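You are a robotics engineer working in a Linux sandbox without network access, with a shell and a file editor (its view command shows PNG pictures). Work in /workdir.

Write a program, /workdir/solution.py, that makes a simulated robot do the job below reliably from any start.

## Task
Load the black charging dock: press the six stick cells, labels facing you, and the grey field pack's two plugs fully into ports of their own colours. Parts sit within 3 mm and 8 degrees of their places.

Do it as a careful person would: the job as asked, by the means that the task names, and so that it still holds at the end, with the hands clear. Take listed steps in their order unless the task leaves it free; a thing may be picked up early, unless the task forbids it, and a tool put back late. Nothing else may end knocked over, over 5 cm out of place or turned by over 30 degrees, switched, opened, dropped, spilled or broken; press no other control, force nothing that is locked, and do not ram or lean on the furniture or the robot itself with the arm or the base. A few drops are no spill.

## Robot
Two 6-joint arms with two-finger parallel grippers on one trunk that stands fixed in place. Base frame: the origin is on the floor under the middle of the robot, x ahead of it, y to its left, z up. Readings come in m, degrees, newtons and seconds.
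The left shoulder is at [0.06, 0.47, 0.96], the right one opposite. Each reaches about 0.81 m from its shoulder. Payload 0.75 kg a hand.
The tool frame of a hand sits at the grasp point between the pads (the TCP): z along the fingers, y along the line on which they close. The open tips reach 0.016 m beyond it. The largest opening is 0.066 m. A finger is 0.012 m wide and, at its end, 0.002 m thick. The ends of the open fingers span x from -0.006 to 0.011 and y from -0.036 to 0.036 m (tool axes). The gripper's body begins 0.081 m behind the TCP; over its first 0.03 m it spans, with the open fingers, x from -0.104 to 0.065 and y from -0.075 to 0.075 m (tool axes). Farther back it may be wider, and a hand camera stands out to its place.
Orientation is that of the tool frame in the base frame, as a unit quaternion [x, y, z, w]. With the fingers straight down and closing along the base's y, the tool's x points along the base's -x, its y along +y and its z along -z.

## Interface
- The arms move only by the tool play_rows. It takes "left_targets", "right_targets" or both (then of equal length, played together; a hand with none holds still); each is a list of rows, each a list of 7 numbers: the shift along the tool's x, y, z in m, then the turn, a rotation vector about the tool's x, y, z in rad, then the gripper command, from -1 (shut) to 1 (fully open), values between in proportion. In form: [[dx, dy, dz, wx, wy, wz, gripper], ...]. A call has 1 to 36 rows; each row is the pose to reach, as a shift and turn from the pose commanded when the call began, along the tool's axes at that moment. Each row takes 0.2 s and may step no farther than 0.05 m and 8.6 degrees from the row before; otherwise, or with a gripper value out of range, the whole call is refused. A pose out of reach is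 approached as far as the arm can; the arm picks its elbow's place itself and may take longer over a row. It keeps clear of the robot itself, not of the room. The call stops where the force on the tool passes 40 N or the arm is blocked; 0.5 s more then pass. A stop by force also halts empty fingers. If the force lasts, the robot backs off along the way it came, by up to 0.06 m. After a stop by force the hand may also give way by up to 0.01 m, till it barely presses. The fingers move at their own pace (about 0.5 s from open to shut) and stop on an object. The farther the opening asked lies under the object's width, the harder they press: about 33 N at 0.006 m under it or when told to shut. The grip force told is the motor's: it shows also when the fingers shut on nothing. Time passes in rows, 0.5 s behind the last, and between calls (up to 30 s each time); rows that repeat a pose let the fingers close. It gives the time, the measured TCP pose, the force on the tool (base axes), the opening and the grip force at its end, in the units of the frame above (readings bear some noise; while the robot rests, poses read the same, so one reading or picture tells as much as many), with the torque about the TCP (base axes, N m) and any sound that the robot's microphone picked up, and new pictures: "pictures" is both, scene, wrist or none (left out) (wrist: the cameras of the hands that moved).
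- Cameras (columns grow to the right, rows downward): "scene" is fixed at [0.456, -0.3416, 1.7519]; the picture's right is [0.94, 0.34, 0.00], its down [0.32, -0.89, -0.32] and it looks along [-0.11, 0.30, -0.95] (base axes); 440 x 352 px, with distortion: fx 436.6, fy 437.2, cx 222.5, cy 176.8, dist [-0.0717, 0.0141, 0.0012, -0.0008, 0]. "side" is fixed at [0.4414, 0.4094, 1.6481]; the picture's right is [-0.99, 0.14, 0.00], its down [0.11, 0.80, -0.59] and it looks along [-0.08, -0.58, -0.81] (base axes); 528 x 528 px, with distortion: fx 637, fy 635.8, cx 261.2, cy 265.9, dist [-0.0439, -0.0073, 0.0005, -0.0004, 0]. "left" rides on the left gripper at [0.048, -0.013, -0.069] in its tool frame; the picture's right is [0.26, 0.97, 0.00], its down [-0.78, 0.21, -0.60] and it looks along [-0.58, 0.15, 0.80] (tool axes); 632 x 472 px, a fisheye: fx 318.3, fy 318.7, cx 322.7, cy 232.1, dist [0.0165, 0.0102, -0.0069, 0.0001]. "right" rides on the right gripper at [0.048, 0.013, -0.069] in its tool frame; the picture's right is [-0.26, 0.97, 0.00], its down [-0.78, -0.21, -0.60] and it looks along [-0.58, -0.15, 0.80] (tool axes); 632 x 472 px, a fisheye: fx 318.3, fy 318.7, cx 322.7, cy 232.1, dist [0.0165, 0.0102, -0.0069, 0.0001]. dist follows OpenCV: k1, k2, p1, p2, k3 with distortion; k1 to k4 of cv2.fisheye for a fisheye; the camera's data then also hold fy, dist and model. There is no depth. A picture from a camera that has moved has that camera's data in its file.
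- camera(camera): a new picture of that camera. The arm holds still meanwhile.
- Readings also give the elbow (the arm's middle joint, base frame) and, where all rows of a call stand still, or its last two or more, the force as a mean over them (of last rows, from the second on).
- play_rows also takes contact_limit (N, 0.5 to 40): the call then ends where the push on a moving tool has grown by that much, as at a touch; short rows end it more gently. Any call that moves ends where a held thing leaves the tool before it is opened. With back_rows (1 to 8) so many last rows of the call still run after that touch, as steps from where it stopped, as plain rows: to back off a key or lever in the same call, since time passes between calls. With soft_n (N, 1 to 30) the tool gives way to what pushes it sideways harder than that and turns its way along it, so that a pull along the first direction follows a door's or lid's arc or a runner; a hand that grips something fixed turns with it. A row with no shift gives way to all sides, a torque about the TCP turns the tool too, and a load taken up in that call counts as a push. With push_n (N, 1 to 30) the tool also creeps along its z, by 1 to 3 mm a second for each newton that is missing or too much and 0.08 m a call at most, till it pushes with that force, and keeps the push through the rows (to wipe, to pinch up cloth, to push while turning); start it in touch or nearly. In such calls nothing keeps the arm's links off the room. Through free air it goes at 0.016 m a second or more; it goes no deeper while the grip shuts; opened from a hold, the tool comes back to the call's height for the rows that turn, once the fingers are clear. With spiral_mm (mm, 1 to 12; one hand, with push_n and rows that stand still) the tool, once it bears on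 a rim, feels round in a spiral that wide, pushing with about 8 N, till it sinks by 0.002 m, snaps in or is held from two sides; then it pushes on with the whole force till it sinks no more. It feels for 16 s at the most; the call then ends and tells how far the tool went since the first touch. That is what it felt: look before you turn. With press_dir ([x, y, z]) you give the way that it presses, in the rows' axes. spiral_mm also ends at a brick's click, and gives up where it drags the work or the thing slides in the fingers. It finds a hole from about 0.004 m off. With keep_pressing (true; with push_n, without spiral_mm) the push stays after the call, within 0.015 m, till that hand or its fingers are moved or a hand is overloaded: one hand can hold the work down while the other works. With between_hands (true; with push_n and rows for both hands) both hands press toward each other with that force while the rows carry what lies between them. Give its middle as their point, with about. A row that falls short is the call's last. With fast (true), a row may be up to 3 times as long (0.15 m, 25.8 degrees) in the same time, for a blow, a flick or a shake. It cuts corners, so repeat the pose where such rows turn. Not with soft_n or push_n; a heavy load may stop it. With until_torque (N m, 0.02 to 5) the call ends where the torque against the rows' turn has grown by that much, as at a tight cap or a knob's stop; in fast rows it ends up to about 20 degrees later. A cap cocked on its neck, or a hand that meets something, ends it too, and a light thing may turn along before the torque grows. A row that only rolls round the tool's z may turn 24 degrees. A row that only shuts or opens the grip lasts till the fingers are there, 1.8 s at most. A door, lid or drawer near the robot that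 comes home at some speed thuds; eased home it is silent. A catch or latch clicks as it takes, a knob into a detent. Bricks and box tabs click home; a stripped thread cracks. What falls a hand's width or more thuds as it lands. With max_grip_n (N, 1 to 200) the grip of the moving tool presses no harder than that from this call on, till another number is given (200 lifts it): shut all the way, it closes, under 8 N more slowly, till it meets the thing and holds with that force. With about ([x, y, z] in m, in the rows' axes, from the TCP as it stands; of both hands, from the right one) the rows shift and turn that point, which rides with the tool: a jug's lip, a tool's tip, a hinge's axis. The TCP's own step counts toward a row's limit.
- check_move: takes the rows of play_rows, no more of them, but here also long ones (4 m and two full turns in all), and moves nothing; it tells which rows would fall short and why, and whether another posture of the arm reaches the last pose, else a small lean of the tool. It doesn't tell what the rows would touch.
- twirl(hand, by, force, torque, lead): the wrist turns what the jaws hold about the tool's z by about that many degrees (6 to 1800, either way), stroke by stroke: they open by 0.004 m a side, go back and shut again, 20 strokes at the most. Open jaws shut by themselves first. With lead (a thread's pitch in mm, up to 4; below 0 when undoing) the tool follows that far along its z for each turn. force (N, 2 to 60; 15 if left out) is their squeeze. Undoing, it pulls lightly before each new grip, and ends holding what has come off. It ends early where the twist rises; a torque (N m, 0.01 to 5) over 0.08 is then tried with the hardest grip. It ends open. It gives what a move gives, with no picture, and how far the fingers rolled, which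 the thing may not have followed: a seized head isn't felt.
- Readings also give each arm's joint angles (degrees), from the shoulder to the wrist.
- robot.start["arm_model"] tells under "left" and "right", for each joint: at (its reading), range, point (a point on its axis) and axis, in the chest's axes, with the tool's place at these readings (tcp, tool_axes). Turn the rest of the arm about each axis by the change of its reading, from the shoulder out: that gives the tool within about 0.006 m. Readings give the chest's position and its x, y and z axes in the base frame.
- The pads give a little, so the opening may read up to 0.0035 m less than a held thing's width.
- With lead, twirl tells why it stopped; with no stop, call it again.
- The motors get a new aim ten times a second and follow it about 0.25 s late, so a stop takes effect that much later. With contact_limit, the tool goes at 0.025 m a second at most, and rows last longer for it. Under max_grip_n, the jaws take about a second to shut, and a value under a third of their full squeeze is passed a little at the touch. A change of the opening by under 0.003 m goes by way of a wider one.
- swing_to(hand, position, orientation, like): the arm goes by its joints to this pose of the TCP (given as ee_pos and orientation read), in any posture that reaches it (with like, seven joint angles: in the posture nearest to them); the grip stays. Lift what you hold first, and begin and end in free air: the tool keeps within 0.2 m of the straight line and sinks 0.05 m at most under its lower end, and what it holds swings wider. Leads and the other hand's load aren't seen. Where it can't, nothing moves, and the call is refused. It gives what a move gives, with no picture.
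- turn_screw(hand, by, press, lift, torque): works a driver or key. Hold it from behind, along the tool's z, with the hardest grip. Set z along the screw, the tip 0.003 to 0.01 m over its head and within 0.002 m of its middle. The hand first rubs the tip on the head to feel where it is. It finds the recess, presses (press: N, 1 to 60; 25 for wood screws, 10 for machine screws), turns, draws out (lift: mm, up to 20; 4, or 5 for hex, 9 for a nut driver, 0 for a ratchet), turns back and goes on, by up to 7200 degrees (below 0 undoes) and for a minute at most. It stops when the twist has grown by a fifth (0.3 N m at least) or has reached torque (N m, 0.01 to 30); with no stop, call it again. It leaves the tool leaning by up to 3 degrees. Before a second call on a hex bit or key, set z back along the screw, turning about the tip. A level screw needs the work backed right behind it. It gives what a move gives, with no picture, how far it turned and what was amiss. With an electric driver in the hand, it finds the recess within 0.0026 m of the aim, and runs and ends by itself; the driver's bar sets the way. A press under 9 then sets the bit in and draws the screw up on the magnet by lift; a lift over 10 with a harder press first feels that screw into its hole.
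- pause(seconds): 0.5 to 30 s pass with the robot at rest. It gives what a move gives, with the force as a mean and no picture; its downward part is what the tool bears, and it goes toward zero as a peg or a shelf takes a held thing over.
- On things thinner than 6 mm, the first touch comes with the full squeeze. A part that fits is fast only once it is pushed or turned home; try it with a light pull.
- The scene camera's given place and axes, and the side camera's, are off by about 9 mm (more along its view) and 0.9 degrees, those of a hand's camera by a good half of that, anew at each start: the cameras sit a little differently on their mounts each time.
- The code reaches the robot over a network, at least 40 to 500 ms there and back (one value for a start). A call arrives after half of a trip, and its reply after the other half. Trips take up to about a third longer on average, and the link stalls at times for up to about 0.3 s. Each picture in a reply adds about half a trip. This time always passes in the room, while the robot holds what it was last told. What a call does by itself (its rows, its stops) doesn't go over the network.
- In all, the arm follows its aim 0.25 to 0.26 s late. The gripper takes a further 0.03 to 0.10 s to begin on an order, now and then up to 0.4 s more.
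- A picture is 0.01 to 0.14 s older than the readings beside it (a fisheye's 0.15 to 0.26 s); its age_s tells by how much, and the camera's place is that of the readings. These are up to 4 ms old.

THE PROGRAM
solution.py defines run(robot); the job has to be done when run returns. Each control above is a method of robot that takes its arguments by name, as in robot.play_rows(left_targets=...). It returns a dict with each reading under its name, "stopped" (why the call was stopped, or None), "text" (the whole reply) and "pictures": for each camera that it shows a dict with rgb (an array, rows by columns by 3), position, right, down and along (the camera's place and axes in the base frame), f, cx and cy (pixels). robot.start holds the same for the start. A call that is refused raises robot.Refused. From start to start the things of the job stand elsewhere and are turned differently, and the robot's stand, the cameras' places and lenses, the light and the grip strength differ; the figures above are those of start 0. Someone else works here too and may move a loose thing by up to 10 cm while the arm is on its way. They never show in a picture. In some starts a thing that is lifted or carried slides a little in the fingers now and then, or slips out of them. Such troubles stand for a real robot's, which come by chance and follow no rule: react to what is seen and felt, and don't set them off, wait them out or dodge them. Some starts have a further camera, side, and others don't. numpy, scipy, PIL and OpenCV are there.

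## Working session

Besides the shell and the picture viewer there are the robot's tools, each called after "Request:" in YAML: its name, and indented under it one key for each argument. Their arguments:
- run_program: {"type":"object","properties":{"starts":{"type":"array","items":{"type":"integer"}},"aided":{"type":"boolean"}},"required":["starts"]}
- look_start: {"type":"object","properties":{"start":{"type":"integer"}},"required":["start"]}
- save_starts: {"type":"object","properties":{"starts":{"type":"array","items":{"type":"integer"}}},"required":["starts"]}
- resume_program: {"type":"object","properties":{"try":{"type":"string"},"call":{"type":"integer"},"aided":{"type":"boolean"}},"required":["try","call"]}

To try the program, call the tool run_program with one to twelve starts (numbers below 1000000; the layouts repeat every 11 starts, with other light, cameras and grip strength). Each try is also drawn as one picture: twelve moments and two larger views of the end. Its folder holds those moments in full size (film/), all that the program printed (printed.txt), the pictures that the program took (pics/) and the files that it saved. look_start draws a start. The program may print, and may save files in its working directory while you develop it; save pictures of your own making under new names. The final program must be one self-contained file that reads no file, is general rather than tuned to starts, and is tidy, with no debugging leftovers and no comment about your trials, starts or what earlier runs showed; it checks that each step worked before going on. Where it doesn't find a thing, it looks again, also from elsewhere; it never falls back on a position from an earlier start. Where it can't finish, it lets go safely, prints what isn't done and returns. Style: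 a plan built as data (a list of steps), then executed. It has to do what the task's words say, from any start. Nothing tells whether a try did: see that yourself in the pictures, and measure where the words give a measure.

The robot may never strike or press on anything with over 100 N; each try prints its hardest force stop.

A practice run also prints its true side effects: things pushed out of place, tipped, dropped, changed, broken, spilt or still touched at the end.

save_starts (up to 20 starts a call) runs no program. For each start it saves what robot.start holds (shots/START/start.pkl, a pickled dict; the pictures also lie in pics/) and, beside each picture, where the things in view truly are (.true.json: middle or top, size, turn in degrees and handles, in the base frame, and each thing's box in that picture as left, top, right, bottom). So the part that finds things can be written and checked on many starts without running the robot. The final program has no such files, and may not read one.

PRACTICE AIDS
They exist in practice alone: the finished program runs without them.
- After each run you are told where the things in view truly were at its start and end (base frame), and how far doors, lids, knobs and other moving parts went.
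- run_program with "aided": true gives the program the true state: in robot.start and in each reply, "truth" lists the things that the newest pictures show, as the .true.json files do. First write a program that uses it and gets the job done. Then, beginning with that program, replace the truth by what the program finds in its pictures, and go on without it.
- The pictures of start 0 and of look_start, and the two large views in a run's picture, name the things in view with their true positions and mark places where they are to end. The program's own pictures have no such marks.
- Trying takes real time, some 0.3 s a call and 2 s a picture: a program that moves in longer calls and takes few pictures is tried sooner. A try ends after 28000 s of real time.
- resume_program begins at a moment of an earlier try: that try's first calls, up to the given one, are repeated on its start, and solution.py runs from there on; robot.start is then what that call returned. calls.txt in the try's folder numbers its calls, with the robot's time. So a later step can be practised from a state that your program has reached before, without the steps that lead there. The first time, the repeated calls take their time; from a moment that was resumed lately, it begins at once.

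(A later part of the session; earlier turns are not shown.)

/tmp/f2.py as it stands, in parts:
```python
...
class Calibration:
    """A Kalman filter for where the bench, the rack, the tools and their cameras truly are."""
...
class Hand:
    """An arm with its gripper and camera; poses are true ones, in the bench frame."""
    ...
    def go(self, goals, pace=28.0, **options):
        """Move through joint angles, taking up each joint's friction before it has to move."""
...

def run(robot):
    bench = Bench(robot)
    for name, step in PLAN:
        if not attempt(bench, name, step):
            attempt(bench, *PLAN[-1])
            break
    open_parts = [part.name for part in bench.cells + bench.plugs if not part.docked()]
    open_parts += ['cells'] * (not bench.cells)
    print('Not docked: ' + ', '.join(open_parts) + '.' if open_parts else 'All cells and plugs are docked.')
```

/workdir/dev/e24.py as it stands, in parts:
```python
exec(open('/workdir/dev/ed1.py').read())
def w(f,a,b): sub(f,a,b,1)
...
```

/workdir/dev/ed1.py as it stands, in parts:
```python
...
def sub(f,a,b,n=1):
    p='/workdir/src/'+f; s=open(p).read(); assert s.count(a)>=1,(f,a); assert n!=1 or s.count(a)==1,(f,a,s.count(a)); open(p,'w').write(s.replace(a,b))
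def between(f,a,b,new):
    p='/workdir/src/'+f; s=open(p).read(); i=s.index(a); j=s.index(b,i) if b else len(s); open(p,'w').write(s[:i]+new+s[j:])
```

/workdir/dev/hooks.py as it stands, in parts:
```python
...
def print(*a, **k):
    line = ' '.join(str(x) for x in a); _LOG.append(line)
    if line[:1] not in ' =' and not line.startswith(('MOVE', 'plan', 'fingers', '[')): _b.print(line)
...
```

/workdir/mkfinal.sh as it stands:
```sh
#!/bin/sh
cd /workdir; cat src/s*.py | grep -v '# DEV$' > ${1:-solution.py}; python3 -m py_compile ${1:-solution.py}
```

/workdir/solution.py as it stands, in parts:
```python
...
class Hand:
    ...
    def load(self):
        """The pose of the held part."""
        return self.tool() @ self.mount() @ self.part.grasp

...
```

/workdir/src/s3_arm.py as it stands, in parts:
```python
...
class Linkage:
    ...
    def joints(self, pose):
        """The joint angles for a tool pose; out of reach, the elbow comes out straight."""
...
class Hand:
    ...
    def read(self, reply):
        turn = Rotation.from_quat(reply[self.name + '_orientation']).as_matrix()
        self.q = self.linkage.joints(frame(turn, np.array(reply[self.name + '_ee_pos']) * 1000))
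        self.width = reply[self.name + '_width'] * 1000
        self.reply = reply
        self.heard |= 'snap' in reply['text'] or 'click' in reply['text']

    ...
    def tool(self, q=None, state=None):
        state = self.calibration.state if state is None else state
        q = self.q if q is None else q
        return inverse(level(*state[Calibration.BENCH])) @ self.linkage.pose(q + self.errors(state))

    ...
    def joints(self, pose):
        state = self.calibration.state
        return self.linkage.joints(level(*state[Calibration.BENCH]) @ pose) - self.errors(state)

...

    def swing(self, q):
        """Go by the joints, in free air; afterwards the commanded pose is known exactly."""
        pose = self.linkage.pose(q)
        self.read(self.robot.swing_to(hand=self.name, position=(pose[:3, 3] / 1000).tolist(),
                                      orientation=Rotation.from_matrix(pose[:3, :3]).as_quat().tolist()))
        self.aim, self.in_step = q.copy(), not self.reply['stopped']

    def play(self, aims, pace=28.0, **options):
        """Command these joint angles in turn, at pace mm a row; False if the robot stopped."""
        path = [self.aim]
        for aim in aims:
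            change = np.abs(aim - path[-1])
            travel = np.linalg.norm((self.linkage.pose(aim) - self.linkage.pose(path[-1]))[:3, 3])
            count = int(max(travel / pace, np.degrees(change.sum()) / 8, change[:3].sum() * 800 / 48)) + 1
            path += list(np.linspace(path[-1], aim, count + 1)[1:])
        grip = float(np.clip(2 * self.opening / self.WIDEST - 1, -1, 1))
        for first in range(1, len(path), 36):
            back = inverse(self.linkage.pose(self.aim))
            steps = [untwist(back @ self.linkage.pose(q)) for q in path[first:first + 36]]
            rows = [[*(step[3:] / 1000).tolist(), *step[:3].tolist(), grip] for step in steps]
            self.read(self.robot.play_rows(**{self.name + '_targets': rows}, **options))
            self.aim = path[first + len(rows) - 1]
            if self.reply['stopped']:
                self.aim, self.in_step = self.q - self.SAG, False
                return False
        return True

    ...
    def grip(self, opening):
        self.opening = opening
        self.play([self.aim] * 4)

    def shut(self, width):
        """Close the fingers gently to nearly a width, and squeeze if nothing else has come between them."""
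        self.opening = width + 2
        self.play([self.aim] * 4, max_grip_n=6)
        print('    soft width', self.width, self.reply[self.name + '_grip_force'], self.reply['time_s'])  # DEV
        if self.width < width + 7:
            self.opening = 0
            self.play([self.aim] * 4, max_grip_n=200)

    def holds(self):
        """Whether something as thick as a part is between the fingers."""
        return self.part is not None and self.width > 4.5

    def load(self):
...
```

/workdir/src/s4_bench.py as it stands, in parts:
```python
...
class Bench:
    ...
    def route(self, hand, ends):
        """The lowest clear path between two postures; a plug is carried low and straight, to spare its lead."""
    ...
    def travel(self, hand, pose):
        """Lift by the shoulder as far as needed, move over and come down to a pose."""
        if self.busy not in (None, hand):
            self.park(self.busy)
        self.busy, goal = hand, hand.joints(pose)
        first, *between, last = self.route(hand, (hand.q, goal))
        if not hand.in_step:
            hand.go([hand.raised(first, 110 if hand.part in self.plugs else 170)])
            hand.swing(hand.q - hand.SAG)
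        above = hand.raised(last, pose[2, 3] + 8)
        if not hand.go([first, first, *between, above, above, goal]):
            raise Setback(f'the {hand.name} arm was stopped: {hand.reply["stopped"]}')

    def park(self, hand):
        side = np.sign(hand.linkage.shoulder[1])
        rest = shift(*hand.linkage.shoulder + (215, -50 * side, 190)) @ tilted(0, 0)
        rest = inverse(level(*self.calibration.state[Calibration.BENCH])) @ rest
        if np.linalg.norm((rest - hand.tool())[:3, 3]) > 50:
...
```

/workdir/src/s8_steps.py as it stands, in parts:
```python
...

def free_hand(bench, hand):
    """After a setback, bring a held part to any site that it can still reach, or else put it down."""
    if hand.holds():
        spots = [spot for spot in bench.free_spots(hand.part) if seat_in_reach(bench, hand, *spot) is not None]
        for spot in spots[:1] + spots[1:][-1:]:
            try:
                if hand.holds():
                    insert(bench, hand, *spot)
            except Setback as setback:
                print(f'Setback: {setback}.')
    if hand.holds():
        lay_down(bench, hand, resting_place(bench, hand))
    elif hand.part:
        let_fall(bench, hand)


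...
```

```bash
cd /workdir; for f in runs/021_*/dev.txt runs/022*/dev.txt; do echo $f; grep -h -E "soft width|    width" $f | awk '{if($1=="soft"){a=sprintf("%.1f/%.0f",$3,$4)} else printf "%s>%.1f/%.0f  ",a,$2,$3}'; echo; done; grep -h -A3 -B12 "passed its limit" runs/019_start80/dev.txt | cut -c1-220; for s in 100 101 105; do echo $s; cat runs/023_start$s/printed.txt | head -5; done
```

```text
runs/021_start86/dev.txt
11.5/6>11.1/24  11.7/4>10.9/24  6.2/20>6.2/20  6.1/20>6.1/20  11.6/4>11.1/24  11.5/9>11.1/24  11.9/4>11.2/23  15.4/7>15.0/24  15.2/6>14.8/24  0.5/23>0.5/23  7.1/17>7.1/17  15.2/5>14.3/22  14.4/6>14.2/22  
runs/021_start87/dev.txt
11.4/7>10.8/33  11.4/6>10.7/32  6.1/14>6.1/14  6.1/18>6.1/17  11.6/7>11.1/32  11.5/6>11.0/33  11.4/7>11.0/32  7.1/23>7.1/23  15.6/6>14.6/32  14.6/7>13.8/34  
runs/021_start88/dev.txt
11.6/7>11.1/24  11.7/4>10.8/24  6.3/20>6.3/20  6.2/19>6.2/19  11.5/10>10.7/24  11.7/4>11.1/23  11.8/4>11.3/24  15.5/7>14.7/24  15.5/4>14.7/24  3.4/7>3.4/7  2.3/4>2.3/4  3.7/7>3.7/6  2.0/5>2.0/4  3.4/7>3.4/6  3.0/10>3.0/9  4.9/8>3.6/24  15.4/5>14.0/24  
runs/021_start91/dev.txt
11.6/8>10.7/34  11.5/6>10.9/33  6.2/17>6.2/16  6.7/7>6.7/7  11.8/8>11.0/33  11.2/11>10.9/33  11.8/6>10.8/32  15.2/5>14.5/30  15.3/6>14.5/33  1.8/5>1.8/5  15.1/4>14.0/29  14.7/8>14.0/31  14.3/7>14.0/31  
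runs/021_start98/dev.txt
11.6/7>10.9/24  11.6/4>11.0/24  6.6/7>6.6/7  6.0/19>6.0/19  11.8/4>10.9/24  11.7/4>11.3/24  11.7/9>11.1/24  7.7/6>7.8/7  16.1/5>15.0/24  14.6/6>14.4/22  
runs/021_start99/dev.txt
11.1/12>11.1/33  11.4/6>10.8/33  6.4/8>5.6/33  6.0/23>6.0/23  11.5/7>11.0/33  11.2/11>10.9/33  11.1/7>10.9/33  15.4/7>14.7/33  15.7/7>14.8/33  15.7/6>14.7/32  2.1/4>2.1/4  14.6/7>13.9/32  14.4/5>13.6/29  0.1/0>0.1/0  1.6/8>1.6/8  14.6/7>14.0/32  
runs/022_start88/dev.txt
10.8/0>7.1/24  
  [v201 c1021] right lock True 141/159 [-0.03  0.09 -0.38][-0.51 -0.44  1.62]
    pack [  4.67 284.98  -0.52   1.98] [  4.98 284.62  -0.31   1.98] 0.7015873015873015
    axes [0.56 0.41 0.37 0.36 0.32] [-135.59  215.35   40.21] [0.07 0.27 0.96]
    fit [0.67, 0.66, 0.31, 0.27, 0.21, 0.68]
    study white plug 0.67 0.0 (array([-134.71,  215.78,   16.36]), 2, -176)
plan 2 4.5
==  white plug the white port call 1021 right side 180 tilt 55 10.0 24 hazard 0.11 t 2945.8
  [v202 c1024] right lock False 52/104 [-0.15  0.16 -0.15][-0.45  0.07  1.47]
    confirm 0.6 [ 0.02 -0.   -0.02  0.04 -0.25  0.03]
  [v203 c1026] right lock False 51/94 [-0.11  0.16 -0.15][-0.47 -0.38  1.32]
    confirm 0.62 [ 0.01  0.03 -0.02 -0.36  0.3   0.47]
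    grasp error [ 0.29 -0.36  0.64]
  !! c1031 play_rows stopped in row 4 (right hand): the force on the tool passed its limit at 174 N (the readings are from after the stop); the commanded pose is now the measured one ['stopped in row 4 (right hand): the 
    width 14.0
  [v204 c1033] right lock True 75/117 [ 0.08 -0.15  0.03][-0.47  0.48  1.41] load [37]/[54] [0.09 1.08 0.24][ 0.45  0.12 -0.63] at [-134.06  213.9    31.6 ]
  [v205 c1037] right lock True 96/112 [ 0.23 -0.14 -0.14][-0.11 -0.89 -1.55] load [46]/[54] [-0.13  0.37  0.21][ 0.33  0.33 -0.55] at [ -3.81 180.07  39.45]
100
Setback: the fingers missed the blue cell.
Setback: the fingers missed the red cell.
Setback: the fingers missed the blue cell.
Setback: the hand did not get to the yellow plug.
Setback: the fingers missed the yellow plug.
101
Setback: the fingers missed the red cell.
Setback: the fingers missed the red cell.
All cells and plugs are docked.
105
Setback: the fingers missed the red cell.
Setback: the yellow plug lies badly in the hand.
All cells and plugs are docked.
```

```bash
cd /workdir; cat runs/01[789]_*/dev.txt | grep -E "^    width" | awk '{printf "%.0f\n",$2*2}' | sort -n | uniq -c | awk '{printf "%.1f:%d ",$2/2,$1}'; echo; sed -n '48,135p' runs/023_start101/calls.txt | awk 'NR>1{printf "%s:%.1f%s ",$1,$2-p,($4=="camera"?"C":"")} {p=$2}'; echo;  grep -n "pinches" -B2 -A3 src/s2_shapes.py | head -50
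```

```text
0.0:12 0.5:1 1.0:2 1.5:1 2.0:6 2.5:3 5.5:17 6.0:37 6.5:3 7.0:10 7.5:1 10.5:7 11.0:57 11.5:5 13.5:2 14.0:21 14.5:20 15.0:12 
49:7.7 50:0.3C 51:5.2 52:0.3C 53:1.6 54:1.0 55:1.1 56:1.0 57:1.8 58:1.2 59:1.2 60:1.1 61:1.0 62:1.0 63:1.0 64:1.2 65:1.1 66:1.0 67:1.8 68:2.4 69:0.3C 70:8.9 71:2.8 72:8.2 73:2.2 74:0.4C 75:2.1 76:1.4 77:1.0 78:1.1 79:1.1 80:2.4 81:1.8 82:2.8 83:0.3C 84:8.1 85:0.3C 86:5.8 87:0.3C 88:1.6 89:1.0 90:1.0 91:1.0 92:1.8 93:1.2 94:1.2 95:1.1 96:0.9 97:1.2 98:1.1 99:1.0 100:1.8 101:2.2 102:0.3C 103:9.8 104:3.7 105:0.3C 106:2.1 107:1.4 108:1.0 109:1.0 110:1.2 111:2.5 112:1.9 113:2.8 114:0.3C 115:10.7 116:4.4 117:0.3C 118:5.6 119:0.3C 120:2.0 121:1.0 122:1.0 123:1.0 124:1.8 125:1.3 126:1.2 127:1.2 128:1.0 129:1.3 130:1.1 131:1.0 132:1.8 133:2.4 134:0.3C 135:8.8 
76-# A shape has its edges, its box, the grasps that suit it as (height of the pinch, its depth along
77-# the fingers, tilts, cost), and probes along its axis as (tint, weight, heights), the first a sure one.
78:Shape = namedtuple('Shape', 'edges box pinches probes')
79-LYING = (55, 62, 70, 90, 110)
80-SHAPES = {colour: Shape(cell_edges(colour), CELL,
81-                        [(50, 7, range(30, 61, 5), 0), (60, 10, (35, 40, 45, 50), 0.7), (58, 15.5, LYING, 1.5)],
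```

```bash
cd /workdir; sed -n '135,290p' runs/023_start101/calls.txt | awk 'NR>1{printf "%s:%.1f%s ",$1,$2-p,($4=="camera"?"C":"")} {p=$2}'
```

```text
136:2.2 137:8.1 138:2.7 139:0.3C 140:2.2 141:1.4 142:1.0 143:1.0 144:1.2 145:3.0 146:1.0 147:1.0 148:1.2 149:2.4 150:1.8 151:2.2 152:1.3 153:8.1 154:3.2 155:8.1 156:2.6 157:0.4C 158:8.9 159:3.2 160:0.4C 161:8.6 162:0.3C 163:5.4 164:0.3C 165:38.2 166:6.0 167:8.3 168:2.2 169:0.3C 170:2.1 171:1.4 172:1.0 173:1.0 174:1.3 175:2.5 176:1.8 177:2.8 178:0.3C 179:4.2 180:0.3C 181:5.1 182:0.3C 183:1.4 184:1.0 185:1.0 186:1.0 187:1.9 188:1.2 189:1.2 190:1.0 191:1.0 192:1.0 193:1.0 194:1.2 195:1.0 196:1.1 197:1.8 198:2.2 199:0.3C 200:8.9 201:3.8 202:0.3C 203:2.2 204:0.3C 205:2.0 206:1.0 207:1.0 208:1.2 209:2.0 210:1.9 211:1.6 212:2.0 213:8.2 214:3.2 215:8.1 216:2.6 217:0.3C 218:8.7 219:1.8 220:0.3C 221:9.1 222:3.1 223:0.3C 224:5.3 225:0.3C 226:38.1 227:1.5 228:0.3C 229:2.4 230:1.4 231:1.0 232:1.1 233:1.2 234:2.2 235:1.8 236:2.8 237:0.3C 238:10.3 239:4.2 240:0.3C 241:5.0 242:0.3C 243:1.4 244:1.0 245:1.0 246:1.0 247:1.9 248:1.2 249:1.2 250:1.0 251:1.0 252:1.0 253:1.1 254:1.2 255:1.0 256:1.0 257:1.8 258:2.3 259:0.3C 260:8.7 261:2.0 262:8.1 263:1.6 264:0.3C 265:2.0 266:1.4 267:1.0 268:1.0 269:1.3 270:2.4 271:1.7 272:2.9 273:0.3C 274:9.6 275:4.0 276:0.3C 277:5.3 278:0.3C 279:1.3 280:1.1 281:1.0 282:1.0 283:2.6 284:1.2 285:1.0 286:1.3 287:1.0 288:1.0 289:1.6 290:2.2 
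```

```bash
cd /workdir; grep -l "like=" dev/*.py runs/*/solution.py 2>/dev/null | head; python3 -c "
import pickle;s=pickle.load(open('shots/1/start.pkl','rb'));print([k for k in s]);print(s['left_joint angles'])"; grep -n "in_step\|\.swing(" src/*.py; grep -n -A6 "swing_to" runs/018_start59/calls.txt | tail -16; grep -n "def route" -A28 src/s4_bench.py
```

```text
['stopped', 'text', 'time_s', 'left_ee_pos', 'left_orientation', 'left_ft_force', 'left_torque', 'left_width', 'left_grip_force', 'left_joint angles', 'left_elbow', 'right_ee_pos', 'right_orientation', 'right_ft_force', 'right_torque', 'right_width', 'right_grip_force', 'right_joint angles', 'right_elbow', 'chest position', 'chest axes', 'pictures', 'arm_model']
[49.6, 3.5, 0.0, 80.1, 0.0, 97.1, 49.5]
src/s3_arm.py:96:        self.opening, self.part, self.pad, self.in_step = self.WIDEST, None, None, False
src/s3_arm.py:160:        self.aim, self.in_step = q.copy(), not self.reply['stopped']
src/s3_arm.py:178:                self.aim, self.in_step = self.q - self.SAG, False
src/s4_bench.py:200:        if not hand.in_step:
src/s4_bench.py:202:            hand.swing(hand.q - hand.SAG)
src/s8_steps.py:135:        if far or not hand.in_step:
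src/s8_steps.py:175:        if goal[0] is None or abs(x - start) > 5 or abs(y) > 4 or z > 4 or push > 7 or not hand.in_step:
src/s8_steps.py:192:        astray = np.linalg.norm((place - entry)[:2]) > 3 or not hand.in_step
6-6 14.0 s play_rows
7:7 14.9 s swing_to
8-8 22.7 s play_rows
9-9 26.4 s play_rows
10-10 26.5 s camera
11-11 34.6 s play_rows
12-12 39.0 s play_rows
13-13 39.1 s camera
--
507:507 1274.0 s swing_to
508-508 1278.6 s play_rows
509-509 1278.7 s camera
510-510 1285.4 s play_rows
511-511 1285.5 s camera
512-512 1294.0 s play_rows
513-513 1295.5 s play_rows
164:    def route(self, hand, ends):
165-        """The lowest clear path between two postures; a plug is carried low and straight, to spare its lead."""
166-        tied, tried = hand.part in self.plugs, []
167-
168-        def room(q):
169-            tool, free = hand.tool(q), 12
170-            if tied:
171-                lead = carry(inverse(tool), self.other_lead(hand.part))
172-                free = np.minimum(hand_tree(round(hand.width)).query(lead, distance_upper_bound=free)[0],
173-                                  hand.part.box.moved(hand.mount() @ hand.part.grasp).distance(lead)).min(initial=free)
174-            return np.array([self.clearance(hand, tool), free])
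175-
176-        wanted = np.min([(22, 10)] + [room(q) - 1.5 for q in ends], 0)
177-        far = np.linalg.norm((hand.tool(ends[1]) - hand.tool(ends[0]))[:2, 3]) > 25
178-        if tied:
179-            pairs = sorted(itertools.product((45 * far, 65, 85, 105, 125), repeat=2), key=sum)
180-        else:
181-            lowest = (65 * far, 90) if hand.part else (OVER_LEADS * far, 120)
182-            pairs = [(height, height) for height in lowest + (135, 160, 190, 225, 270)]
183-        for pair in pairs:
184-            first, last = map(hand.raised, ends, pair)
185-            path = np.linspace(first, last, int(np.abs(last - first).max() / 0.05) + 2)
186-            if tied and min(map(hand.linkage.slack, hand.straightened(path))) > 2:
187-                path = hand.straightened(path)
188-            lack = max(np.maximum(wanted - room(q), 0) @ (5, 1) for q in path)
189-            tried.append((lack and lack + sum(pair) / 50, path if tied else path[[0, -1]]))
190-            if not lack:
191-                break
192-        return min(tried, key=lambda option: option[0])[1]
```

```bash
cd /workdir; cat > dev/e25.py <<'E'
exec(open('/workdir/dev/ed1.py').read())
between('s3_arm.py', "    def swing(self, q):", "    def play(self, aims", '''    def swing(self, q):
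        """Go by the joints, in free air; afterwards the commanded pose is known exactly."""
        pose = self.linkage.pose(q)
        try:
            self.read(self.robot.swing_to(hand=self.name, position=(pose[:3, 3] / 1000).tolist(),
                                          orientation=Rotation.from_matrix(pose[:3, :3]).as_quat().tolist(),
                                          like=list(self.reply[self.name + '_joint angles'])))
            self.aim, self.in_step = q.copy(), not self.reply['stopped']
        except self.robot.Refused:
            print('    swing refused')  # DEV
            self.aim, self.in_step = self.q - self.SAG + self.way * self.DRAG, True

''')
sub('s3_arm.py', """            self.play([self.aim] * 4, max_grip_n=200)
""", """            self.play([self.aim] * 4, max_grip_n=200)
            if self.width > width + 0.5 or self.reply[self.name + '_grip_force'] < 12:     # not tight: take it afresh
                print('    afresh', self.width, self.reply[self.name + '_grip_force'])  # DEV
                self.grip(width + 7)
                self.grip(0)
""")
sub('s4_bench.py', """        self.busy, goal = hand, hand.joints(pose)
        first, *between, last = self.route(hand, (hand.q, goal))
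        if not hand.in_step:""", """        self.busy, goal, trusted = hand, hand.joints(pose), hand.in_step
        first, *between, last = self.route(hand, (hand.q, goal))
        if not trusted:""")
sub('s4_bench.py', """{hand.reply["stopped"]}')
""", """{hand.reply["stopped"]}')
        if trusted and np.linalg.norm((hand.tool() - pose)[:3, 3]) > 8:     # the commanded pose has strayed
            print('    strayed', (hand.tool() - pose)[:3, 3])  # DEV
            hand.in_step = False
            self.travel(hand, pose)
""")
sub('s8_steps.py', """        free_hand(bench, hand)
        return False
    return part.site""", """        free_hand(bench, hand)
        hand.in_step = False
        return False
    return part.site""")
E
cat dev/ed1.py; python3 dev/e25.py; diff -r old/src_023 src
```

```text
import re
def sub(f,a,b,n=1):
    p='/workdir/src/'+f; s=open(p).read(); assert s.count(a)>=1,(f,a); assert n!=1 or s.count(a)==1,(f,a,s.count(a)); open(p,'w').write(s.replace(a,b))
def between(f,a,b,new):
    p='/workdir/src/'+f; s=open(p).read(); i=s.index(a); j=s.index(b,i) if b else len(s); open(p,'w').write(s[:i]+new+s[j:])
diff -r old/src_023/s3_arm.py src/s3_arm.py
158,160c158,165
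<         self.read(self.robot.swing_to(hand=self.name, position=(pose[:3, 3] / 1000).tolist(),
<                                       orientation=Rotation.from_matrix(pose[:3, :3]).as_quat().tolist()))
<         self.aim, self.in_step = q.copy(), not self.reply['stopped']
---
>         try:
>             self.read(self.robot.swing_to(hand=self.name, position=(pose[:3, 3] / 1000).tolist(),
>                                           orientation=Rotation.from_matrix(pose[:3, :3]).as_quat().tolist(),
>                                           like=list(self.reply[self.name + '_joint angles'])))
>             self.aim, self.in_step = q.copy(), not self.reply['stopped']
>         except self.robot.Refused:
>             print('    swing refused')  # DEV
>             self.aim, self.in_step = self.q - self.SAG + self.way * self.DRAG, True
231a237,240
>             if self.width > width + 0.5 or self.reply[self.name + '_grip_force'] < 12:     # not tight: take it afresh
>                 print('    afresh', self.width, self.reply[self.name + '_grip_force'])  # DEV
>                 self.grip(width + 7)
>                 self.grip(0)
diff -r old/src_023/s4_bench.py src/s4_bench.py
198c198
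<         self.busy, goal = hand, hand.joints(pose)
---
>         self.busy, goal, trusted = hand, hand.joints(pose), hand.in_step
200c200
<         if not hand.in_step:
---
>         if not trusted:
205a206,209
>         if trusted and np.linalg.norm((hand.tool() - pose)[:3, 3]) > 8:     # the commanded pose has strayed
>             print('    strayed', (hand.tool() - pose)[:3, 3])  # DEV
>             hand.in_step = False
>             self.travel(hand, pose)
diff -r old/src_023/s8_steps.py src/s8_steps.py
336a337
>         hand.in_step = False
```

```bash
cd /workdir; ./mkfinal.sh /tmp/f2.py; python3 - <<'E'
s=open('/tmp/f2.py').read()
s=s.replace("        except self.robot.Refused:\n","        except self.robot.Refused as e:\n            print('REFUSED',e)\n")
s+='''

def run(robot):
    np.set_printoptions(precision=1, suppress=True, linewidth=200)
    hand = Hand(robot, 'left', Calibration())
    hand.swing(hand.q - hand.SAG)
    for q in ([-33, -5, 100, -18, 52, -89], [-13, 5, 97, -57, 83, -52], [-21, 5, 91, -35, 90, 166], [-27, -15, 125, -28, 20, 48], [-60, 0, 95, 100, 40, -165]):
        hand.go([np.radians(q)])
        t, before = hand.reply['time_s'], hand.q
        hand.swing(hand.q - hand.SAG)
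        print(np.degrees(before), np.degrees(hand.q - before), hand.reply['left_joint angles'], hand.reply['stopped'], round(hand.reply['time_s'] - t, 1))
'''
open('/workdir/solution.py','w').write(s)
E
python3 -c "import solution"
```

```text
(no output)
```

Request:
run_program:
  starts: [1]
  aided: true

```text
start 1: the program ran to its end; ended at 43 s after 12 calls; force stops 0; side effects: none; picture: runs/024_start1/film.png
truly, at the start (base frame, m): stick cell middle [0.385, 0.056, 0.906], turned 90.0 degrees; stick cell middle [0.385, 0.12, 0.906], turned -90.0 degrees; stick cell middle [0.385, 0.024, 0.906], turned -90.0 degrees; stick cell middle [0.385, -0.04, 0.906], turned -90.0 degrees; stick cell middle [0.385, 0.088, 0.906], turned 0.0 degrees; stick cell middle [0.385, -0.008, 0.906], turned 0.0 degrees; field pack plug middle [0.423, 0.214, 0.882], turned 56.0 degrees; balance plug middle [0.453, 0.204, 0.879], turned -34.0 degrees; balance lead middle [0.411, 0.226, 0.907]; field pack lead middle [0.411, 0.203, 0.897]; spinner middle [0.46, -0.245, 0.998], turned -90.0 degrees; cracked airscrew middle [0.46, -0.245, 0.971], turned -65.0 degrees; field pack middle [0.504, 0.227, 0.882], turned 167.0 degrees; nut driver middle [0.605, 0.07, 0.877], turned 180.0 degrees; new airscrew middle [0.45, -0.38, 0.89], turned 0.0 degrees; flight battery middle [0.665, 0.141, 0.883], turned 91.0 degrees
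truly, at the end (base frame, m): stick cell middle [0.385, 0.056, 0.906], turned 90.0 degrees; stick cell middle [0.385, 0.12, 0.906], turned -90.0 degrees; stick cell middle [0.385, 0.024, 0.906], turned -90.0 degrees; stick cell middle [0.385, -0.04, 0.906], turned -90.0 degrees; stick cell middle [0.385, 0.088, 0.906], turned 0.0 degrees; stick cell middle [0.385, -0.008, 0.906], turned 0.0 degrees; field pack plug middle [0.423, 0.214, 0.882], turned 56.0 degrees; balance plug middle [0.453, 0.204, 0.879], turned -34.0 degrees; spinner middle [0.46, -0.245, 0.998], turned -90.0 degrees; cracked airscrew middle [0.46, -0.245, 0.971], turned -65.0 degrees; balance lead middle [0.411, 0.226, 0.907]; field pack lead middle [0.411, 0.203, 0.897]; field pack middle [0.504, 0.227, 0.882], turned 167.0 degrees; new airscrew middle [0.45, -0.38, 0.89], turned 0.0 degrees; nut driver middle [0.605, 0.07, 0.877], turned 180.0 degrees; speed controller board middle [0.64, -0.06, 0.882], turned -90.0 degrees
[-32.8  -5.8  99.8 -18.6  52.4 -88.5] [-0.  -0.1  0.1  0.2  0.  -0.6] [32.8, -5.8, 0.0, 99.8, 18.5, 52.5, 88.8] None 0.8
[-13.1   5.   97.  -56.7  82.8 -51.9] [ 0.  -0.   0.   0.  -0.  -0.1] [13.1, 5.1, 0.0, 96.9, 56.8, 82.9, 52.0] None 0.9
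[-20.9   5.   91.1 -35.2  89.8 166.2] [ 0.   0.  -0.  -0.  -0.  -0.1] [20.8, 5.1, 0.0, 91.1, 35.1, 89.8, -166.2] None 0.9
[-26.8 -16.  124.8 -28.9  20.4  48.8] [-0.2 -0.1  0.   0.8 -0.1 -1. ] [27.0, -16.1, 0.0, 124.8, 28.0, 20.4, -47.9] None 0.9
[ -59.9    0.1   95.3   99.6   39.9 -165.1] [-0.  -0.   0.1 -0.5 -0.  -0. ] [59.9, 0.1, 0.0, 95.2, -98.9, 39.8, 164.9] None 0.9
```

```bash
cd /workdir; ./mkfinal.sh; awk 'length>120' solution.py | head; python3 /tmp/unused.py; python3 -c "import solution" && grep -c DEV solution.py; cp solution.py old/final_025.py; rm -rf old/src_025; cp -r src old/src_025; wc -l solution.py
```

```text
swing unused {None}
0
2189 solution.py
```

Request:
run_program:
  starts: [106,107,108,109,110,111]
  aided: false

```text
start 106: the program ran to its end; ended at 1427 s after 583 calls; force stops 0; side effects: none; picture: runs/025_start106/film.png
truly, at the start (base frame, m): stick cell middle [0.335, 0.006, 0.906], turned 90.0 degrees; stick cell middle [0.335, 0.07, 0.906], turned -90.0 degrees; stick cell middle [0.335, -0.026, 0.906], turned -90.0 degrees; stick cell middle [0.335, -0.09, 0.906], turned -90.0 degrees; stick cell middle [0.335, 0.038, 0.906], turned 0.0 degrees; stick cell middle [0.335, -0.058, 0.906], turned 0.0 degrees; field pack plug middle [0.374, 0.164, 0.882], turned 17.0 degrees; balance plug middle [0.293, 0.112, 0.88], turned -102.0 degrees; spinner middle [0.41, -0.295, 0.998], turned -90.0 degrees; cracked airscrew middle [0.41, -0.295, 0.971], turned -65.0 degrees; balance lead middle [0.324, 0.171, 0.887]; field pack lead middle [0.386, 0.179, 0.897]; field pack middle [0.465, 0.208, 0.882], turned 177.0 degrees; new airscrew middle [0.4, -0.43, 0.89], turned 0.0 degrees; brass wool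 ball middle [0.57, -0.29, 0.888], turned -90.0 degrees; speed controller board middle [0.59, -0.11, 0.882], turned -90.0 degrees
truly, at the end (base frame, m): stick cell middle [0.471, -0.052, 0.92], turned -91.0 degrees; stick cell middle [0.471, -0.004, 0.921], turned -89.0 degrees; stick cell middle [0.471, -0.076, 0.92], turned -91.0 degrees; stick cell middle [0.471, -0.028, 0.92], turned -90.0 degrees; stick cell middle [0.472, 0.044, 0.92], turned -89.0 degrees; stick cell middle [0.471, 0.02, 0.92], turned -89.0 degrees; field pack plug middle [0.471, 0.074, 0.908], turned -90.0 degrees; balance plug middle [0.471, 0.103, 0.898], turned -94.0 degrees; spinner middle [0.41, -0.295, 0.998], turned -90.0 degrees; cracked airscrew middle [0.41, -0.295, 0.971], turned -65.0 degrees; new airscrew middle [0.4, -0.43, 0.89], turned 0.0 degrees; scrap tray middle [0.405, -0.527, 0.88], turned -90.0 degrees; flight battery middle [0.558, 0.479, 0.883], turned -91.0 degrees; white battery minus lead middle [0.559, 0.383, 0.872]; white battery plus lead middle [0.566, 0.383, 0.872]; field pack middle [0.476, 0.187, 0.882], turned -164.0 degrees
truly, parts that move: pitch stick turns from 0 (shut) to 27 (open) degrees: -0 at the start, -0 to -0 on the way, -0 at the end
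All cells and plugs are docked.

start 107: the program ran to its end; ended at 2388 s after 791 calls; force stops 0; side effects: none; picture: runs/025_start107/film.png
truly, at the start (base frame, m): stick cell middle [0.335, -0.144, 0.906], turned 90.0 degrees; stick cell middle [0.335, -0.08, 0.906], turned -90.0 degrees; stick cell middle [0.335, -0.176, 0.906], turned -90.0 degrees; stick cell middle [0.335, -0.24, 0.906], turned -90.0 degrees; stick cell middle [0.335, -0.112, 0.906], turned 0.0 degrees; stick cell middle [0.335, -0.208, 0.906], turned 0.0 degrees; field pack plug middle [0.402, -0.021, 0.882], turned -173.0 degrees; balance plug middle [0.269, -0.032, 0.88], turned -121.0 degrees; spinner middle [0.41, -0.445, 0.998], turned -90.0 degrees; cracked airscrew middle [0.41, -0.445, 0.971], turned -65.0 degrees; rear left propeller nut middle [0.299, 0.67, 0.908], turned -90.0 degrees; rear left propeller middle [0.31, 0.675, 0.901], turned -90.0 degrees; plywood strip middle [0.453, 0.566, 0.877], turned -117.0 degrees; rear left motor middle [0.299, 0.67, 0.889], turned to -0.0 degrees (shut 0.0, open 360.0); tape measure middle [0.505, 0.504, 0.881], turned -114.0 degrees; drone antenna middle [0.404, 0.74, 0.94], turned -135.0 degrees
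truly, at the end (base frame, m): stick cell middle [0.471, -0.202, 0.92], turned -89.0 degrees; stick cell middle [0.471, -0.226, 0.92], turned -91.0 degrees; stick cell middle [0.471, -0.154, 0.92], turned -90.0 degrees; stick cell middle [0.47, -0.108, 0.92], turned -90.0 degrees; stick cell middle [0.471, -0.177, 0.92], turned -91.0 degrees; stick cell middle [0.471, -0.13, 0.92], turned -90.0 degrees; field pack plug middle [0.471, -0.076, 0.908], turned -90.0 degrees; balance plug middle [0.471, -0.046, 0.897], turned -91.0 degrees; spinner middle [0.41, -0.445, 0.998], turned -90.0 degrees; cracked airscrew middle [0.41, -0.445, 0.971], turned -65.0 degrees; new airscrew middle [0.4, -0.58, 0.89], turned 0.0 degrees; rear left propeller middle [0.31, 0.675, 0.901], turned -90.0 degrees; plywood strip middle [0.453, 0.566, 0.877], turned -117.0 degrees; rear left motor middle [0.299, 0.67, 0.889], turned to -0.0 degrees (shut 0.0, open 360.0); tape measure middle [0.505, 0.504, 0.881], turned -114.0 degrees; tape measure hook middle [0.517, 0.484, 0.881], slid to -0.0 (shut 0.0, open 0.05)
truly, parts that move: rear left motor turns from 0 (shut) to 360 (open) degrees: -0 at the start, -0 to -0 on the way, -0 at the end; tape measure hook slides from 0 (shut) to 50 (open) mm: -0 at the start, -0 to -0 on the way, -0 at the end; pitch stick turns from 0 (shut) to 27 (open) degrees: -0 at the start, -0 to -0 on the way, -0 at the end
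Setback: the fingers missed the red cell.
Setback: the yellow plug is not seen in the hand.
Setback: the yellow plug is not seen in the hand.
Setback: the yellow plug lies badly in the hand.
Setback: the yellow plug is not seen in the hand.
Setback: the yellow plug is not seen in the hand.
Setback: the yellow plug lies badly in the hand.
All cells and plugs are docked.

start 108: the program ran to its end; ended at 2802 s after 856 calls; force stops 0; side effects: none; picture: runs/025_start108/film.png
truly, at the start (base frame, m): stick cell middle [0.385, -0.094, 0.906], turned 90.0 degrees; stick cell middle [0.385, -0.03, 0.906], turned -90.0 degrees; stick cell middle [0.385, -0.126, 0.906], turned -90.0 degrees; stick cell middle [0.385, -0.19, 0.906], turned -90.0 degrees; stick cell middle [0.385, -0.062, 0.906], turned 0.0 degrees; stick cell middle [0.385, -0.158, 0.906], turned 0.0 degrees; field pack plug middle [0.425, 0.064, 0.882], turned -150.0 degrees; balance plug middle [0.474, 0.004, 0.879], turned 71.0 degrees; spinner middle [0.46, -0.395, 0.998], turned -90.0 degrees; cracked airscrew middle [0.46, -0.395, 0.971], turned -65.0 degrees; tape measure middle [0.554, 0.554, 0.881], turned -114.0 degrees; tape measure hook middle [0.567, 0.534, 0.881], slid to -0.0 (shut 0.0, open 0.05); plywood strip middle [0.502, 0.617, 0.877], turned -117.0 degrees; flight battery middle [0.608, 0.379, 0.883], turned -91.0 degrees; rear left propeller nut middle [0.348, 0.72, 0.908], turned -90.0 degrees; rear left propeller middle [0.36, 0.725, 0.901], turned -90.0 degrees
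truly, at the end (base frame, m): stick cell middle [0.522, -0.055, 0.92], turned -89.0 degrees; stick cell middle [0.522, -0.08, 0.92], turned -89.0 degrees; stick cell middle [0.522, -0.104, 0.92], turned -90.0 degrees; stick cell middle [0.522, -0.152, 0.92], turned -89.0 degrees; stick cell middle [0.521, -0.128, 0.92], turned -89.0 degrees; stick cell middle [0.521, -0.176, 0.92], turned -90.0 degrees; field pack plug middle [0.525, 0.038, 0.878], turned -146.0 degrees; balance plug middle [0.521, 0.004, 0.897], turned -90.0 degrees; spinner middle [0.46, -0.395, 0.998], turned -90.0 degrees; cracked airscrew middle [0.46, -0.395, 0.971], turned -65.0 degrees; new airscrew middle [0.45, -0.53, 0.89], turned 0.0 degrees; scrap tray middle [0.455, -0.627, 0.88], turned -90.0 degrees; rear left propeller middle [0.36, 0.725, 0.901], turned -90.0 degrees; rear left motor middle [0.348, 0.72, 0.889], turned to -0.0 degrees (shut 0.0, open 360.0); plywood strip middle [0.502, 0.617, 0.877], turned -117.0 degrees; tape measure middle [0.554, 0.554, 0.881], turned -114.0 degrees
truly, parts that move: tape measure hook slides from 0 (shut) to 50 (open) mm: -0 at the start, -0 to -0 on the way, -0 at the end; rear left motor turns from 0 (shut) to 360 (open) degrees: -0 at the start, -0 to -0 on the way, -0 at the end; pitch stick turns from 0 (shut) to 27 (open) degrees: -0 at the start, -0 to -0 on the way, -0 at the end
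Setback: the fingers missed the blue cell.
Setback: the yellow plug does not sit in the yellow port.
Not docked: yellow plug.

start 109: the program ran to its end; ended at 4403 s after 1291 calls; force stops 0; side effects: none; picture: runs/025_start109/film.png
truly, at the start (base frame, m): stick cell middle [0.435, -0.094, 0.906], turned 90.0 degrees; stick cell middle [0.435, -0.03, 0.906], turned -90.0 degrees; stick cell middle [0.435, -0.126, 0.906], turned -90.0 degrees; stick cell middle [0.435, -0.19, 0.906], turned -90.0 degrees; stick cell middle [0.435, -0.062, 0.906], turned 0.0 degrees; stick cell middle [0.435, -0.158, 0.906], turned 0.0 degrees; field pack plug middle [0.474, 0.065, 0.883], turned 26.0 degrees; balance plug middle [0.474, 0.098, 0.879], turned 0.0 degrees; balance lead middle [0.448, 0.104, 0.888]; field pack lead middle [0.467, 0.064, 0.896]; spinner middle [0.51, -0.395, 0.998], turned -90.0 degrees; cracked airscrew middle [0.51, -0.395, 0.971], turned -65.0 degrees; field pack middle [0.564, 0.13, 0.882], turned -160.0 degrees; nut driver middle [0.655, -0.08, 0.877], turned 180.0 degrees
truly, at the end (base frame, m): stick cell middle [0.572, -0.056, 0.92], turned -88.0 degrees; stick cell middle [0.572, -0.08, 0.92], turned -89.0 degrees; stick cell middle [0.571, -0.176, 0.92], turned -90.0 degrees; stick cell middle [0.572, -0.153, 0.92], turned -89.0 degrees; stick cell middle [0.572, -0.128, 0.921], turned -89.0 degrees; stick cell middle [0.572, -0.105, 0.92], turned -89.0 degrees; field pack plug middle [0.571, -0.026, 0.908], turned -90.0 degrees; balance plug middle [0.418, 0.196, 0.872], turned 172.0 degrees; spinner middle [0.51, -0.395, 0.998], turned -90.0 degrees; cracked airscrew middle [0.51, -0.395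, 0.971], turned -65.0 degrees; new airscrew middle [0.5, -0.53, 0.89], turned 0.0 degrees; rear left propeller nut middle [0.398, 0.72, 0.908], turned -90.0 degrees; rear left propeller middle [0.41, 0.725, 0.901], turned -90.0 degrees; scrap tray middle [0.505, -0.627, 0.88], turned -90.0 degrees; rear left motor middle [0.398, 0.72, 0.889], turned to -0.0 degrees (shut 0.0, open 360.0); plywood strip middle [0.552, 0.617, 0.877], turned -117.0 degrees
truly, parts that move: rear left motor turns from 0 (shut) to 360 (open) degrees: -0 at the start, -0 to -0 on the way, -0 at the end; pitch stick turns from 0 (shut) to 27 (open) degrees: -0 at the start, -0 to -0 on the way, -0 at the end; roll gimbal turns from 0 (shut) to 25 (open) degrees: 0 at the start, 0 to 0 on the way, 0 at the end
Setback: the fingers missed the red cell.
Setback: the fingers missed the blue cell.
Setback: the fingers missed the yellow plug.
Setback: the yellow plug is not where it was.
Setback: the yellow plug is not where it was.
Setback: the hand did not get to the yellow plug.
Setback: the yellow plug is not where it was.
Setback: the fingers missed the yellow plug.
Not docked: white plug.

start 110: the program ran to its end; ended at 1734 s after 573 calls; force stops 0; side effects: none; picture: runs/025_start110/film.png
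truly, at the start (base frame, m): stick cell middle [0.435, -0.094, 0.906], turned 90.0 degrees; stick cell middle [0.435, -0.03, 0.906], turned -90.0 degrees; stick cell middle [0.435, -0.126, 0.906], turned -90.0 degrees; stick cell middle [0.435, -0.19, 0.906], turned -90.0 degrees; stick cell middle [0.435, -0.062, 0.906], turned 0.0 degrees; stick cell middle [0.435, -0.158, 0.906], turned 0.0 degrees; field pack plug middle [0.474, 0.064, 0.882], turned -28.0 degrees; balance plug middle [0.473, 0.097, 0.879], turned -31.0 degrees; spinner middle [0.51, -0.395, 0.998], turned -90.0 degrees; balance lead middle [0.447, 0.116, 0.888]; cracked airscrew middle [0.51, -0.395, 0.971], turned -65.0 degrees; field pack lead middle [0.488, 0.078, 0.897]; field pack middle [0.564, 0.13, 0.882], turned -170.0 degrees; new airscrew middle [0.5, -0.53, 0.89], turned 0.0 degrees; nut driver middle [0.655, -0.08, 0.877], turned 180.0 degrees; brass wool ball middle [0.67, -0.39, 0.888], turned -90.0 degrees
truly, at the end (base frame, m): stick cell middle [0.572, -0.057, 0.92], turned -90.0 degrees; stick cell middle [0.571, -0.08, 0.92], turned -88.0 degrees; stick cell middle [0.571, -0.176, 0.92], turned -90.0 degrees; stick cell middle [0.572, -0.153, 0.92], turned -89.0 degrees; stick cell middle [0.572, -0.128, 0.92], turned -90.0 degrees; stick cell middle [0.571, -0.105, 0.92], turned -89.0 degrees; field pack plug middle [0.571, -0.026, 0.908], turned -90.0 degrees; balance plug middle [0.523, 0.033, 0.876], turned 43.0 degrees; spinner middle [0.51, -0.395, 0.998], turned -90.0 degrees; cracked airscrew middle [0.51, -0.395, 0.971], turned -65.0 degrees; new airscrew middle [0.5, -0.53, 0.89], turned 0.0 degrees; scrap tray middle [0.505, -0.627, 0.88], turned -90.0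 degrees; plywood strip middle [0.553, 0.616, 0.877], turned -117.0 degrees; tape measure middle [0.605, 0.554, 0.881], turned -114.0 degrees; tape measure hook middle [0.617, 0.534, 0.881], slid to -0.0 (shut 0.0, open 0.05)
truly, parts that move: rear left motor turns from 0 (shut) to 360 (open) degrees: -0 at the start, -0 to -0 on the way, -0 at the end; pitch stick turns from 0 (shut) to 27 (open) degrees: -0 at the start, -0 to -0 on the way, -0 at the end; roll gimbal turns from 0 (shut) to 25 (open) degrees: 0 at the start, 0 to 0 on the way, 0 at the end; tape measure hook slides from 0 (shut) to 50 (open) mm: -0 at the start, -0 to -0 on the way, -0 at the end
Not docked: white plug.

start 111: the program ran to its end; ended at 2202 s after 946 calls; force stops 0; side effects: none; picture: runs/025_start111/film.png
truly, at the start (base frame, m): stick cell middle [0.385, 0.056, 0.906], turned 90.0 degrees; stick cell middle [0.385, 0.12, 0.906], turned -90.0 degrees; stick cell middle [0.385, 0.024, 0.906], turned -90.0 degrees; stick cell middle [0.385, -0.04, 0.906], turned -90.0 degrees; stick cell middle [0.385, 0.088, 0.906], turned 0.0 degrees; stick cell middle [0.385, -0.008, 0.906], turned 0.0 degrees; field pack plug middle [0.423, 0.214, 0.882], turned 56.0 degrees; balance plug middle [0.453, 0.204, 0.879], turned -34.0 degrees; balance lead middle [0.411, 0.226, 0.907]; field pack lead middle [0.411, 0.203, 0.897]; spinner middle [0.46, -0.245, 0.998], turned -90.0 degrees; cracked airscrew middle [0.46, -0.245, 0.971], turned -65.0 degrees; field pack middle [0.504, 0.227, 0.882], turned 167.0 degrees; new airscrew middle [0.45, -0.38, 0.89], turned 0.0 degrees; nut driver middle [0.605, 0.07, 0.877], turned 180.0 degrees; speed controller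 board middle [0.64, -0.06, 0.882], turned -90.0 degrees
truly, at the end (base frame, m): stick cell middle [0.521, 0.094, 0.92], turned -89.0 degrees; stick cell middle [0.521, 0.07, 0.92], turned -89.0 degrees; stick cell middle [0.522, -0.027, 0.92], turned -91.0 degrees; stick cell middle [0.522, 0.024, 0.92], turned -91.0 degrees; stick cell middle [0.522, -0.002, 0.92], turned -89.0 degrees; stick cell middle [0.521, 0.046, 0.92], turned -89.0 degrees; field pack plug middle [0.521, 0.124, 0.908], turned -89.0 degrees; balance plug middle [0.521, 0.153, 0.897], turned -90.0 degrees; spinner middle [0.46, -0.245, 0.998], turned -90.0 degrees; cracked airscrew middle [0.46, -0.245, 0.971], turned -65.0 degrees; new airscrew middle [0.45, -0.38, 0.89], turned 0.0 degrees; scrap tray middle [0.455, -0.477, 0.88], turned -90.0 degrees; balance lead middle [0.502, 0.18, 0.906]; field pack middle [0.546, 0.231, 0.882], turned -160.0 degrees; field pack lead middle [0.52, 0.16, 0.915]; white battery minus lead middle [0.609, 0.433, 0.872]
truly, parts that move: pitch stick turns from 0 (shut) to 27 (open) degrees: -0 at the start, -0 to -0 on the way, -0 at the end
Setback: the fingers missed the red cell.
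Setback: the yellow plug lies badly in the hand.
All cells and plugs are docked.
```

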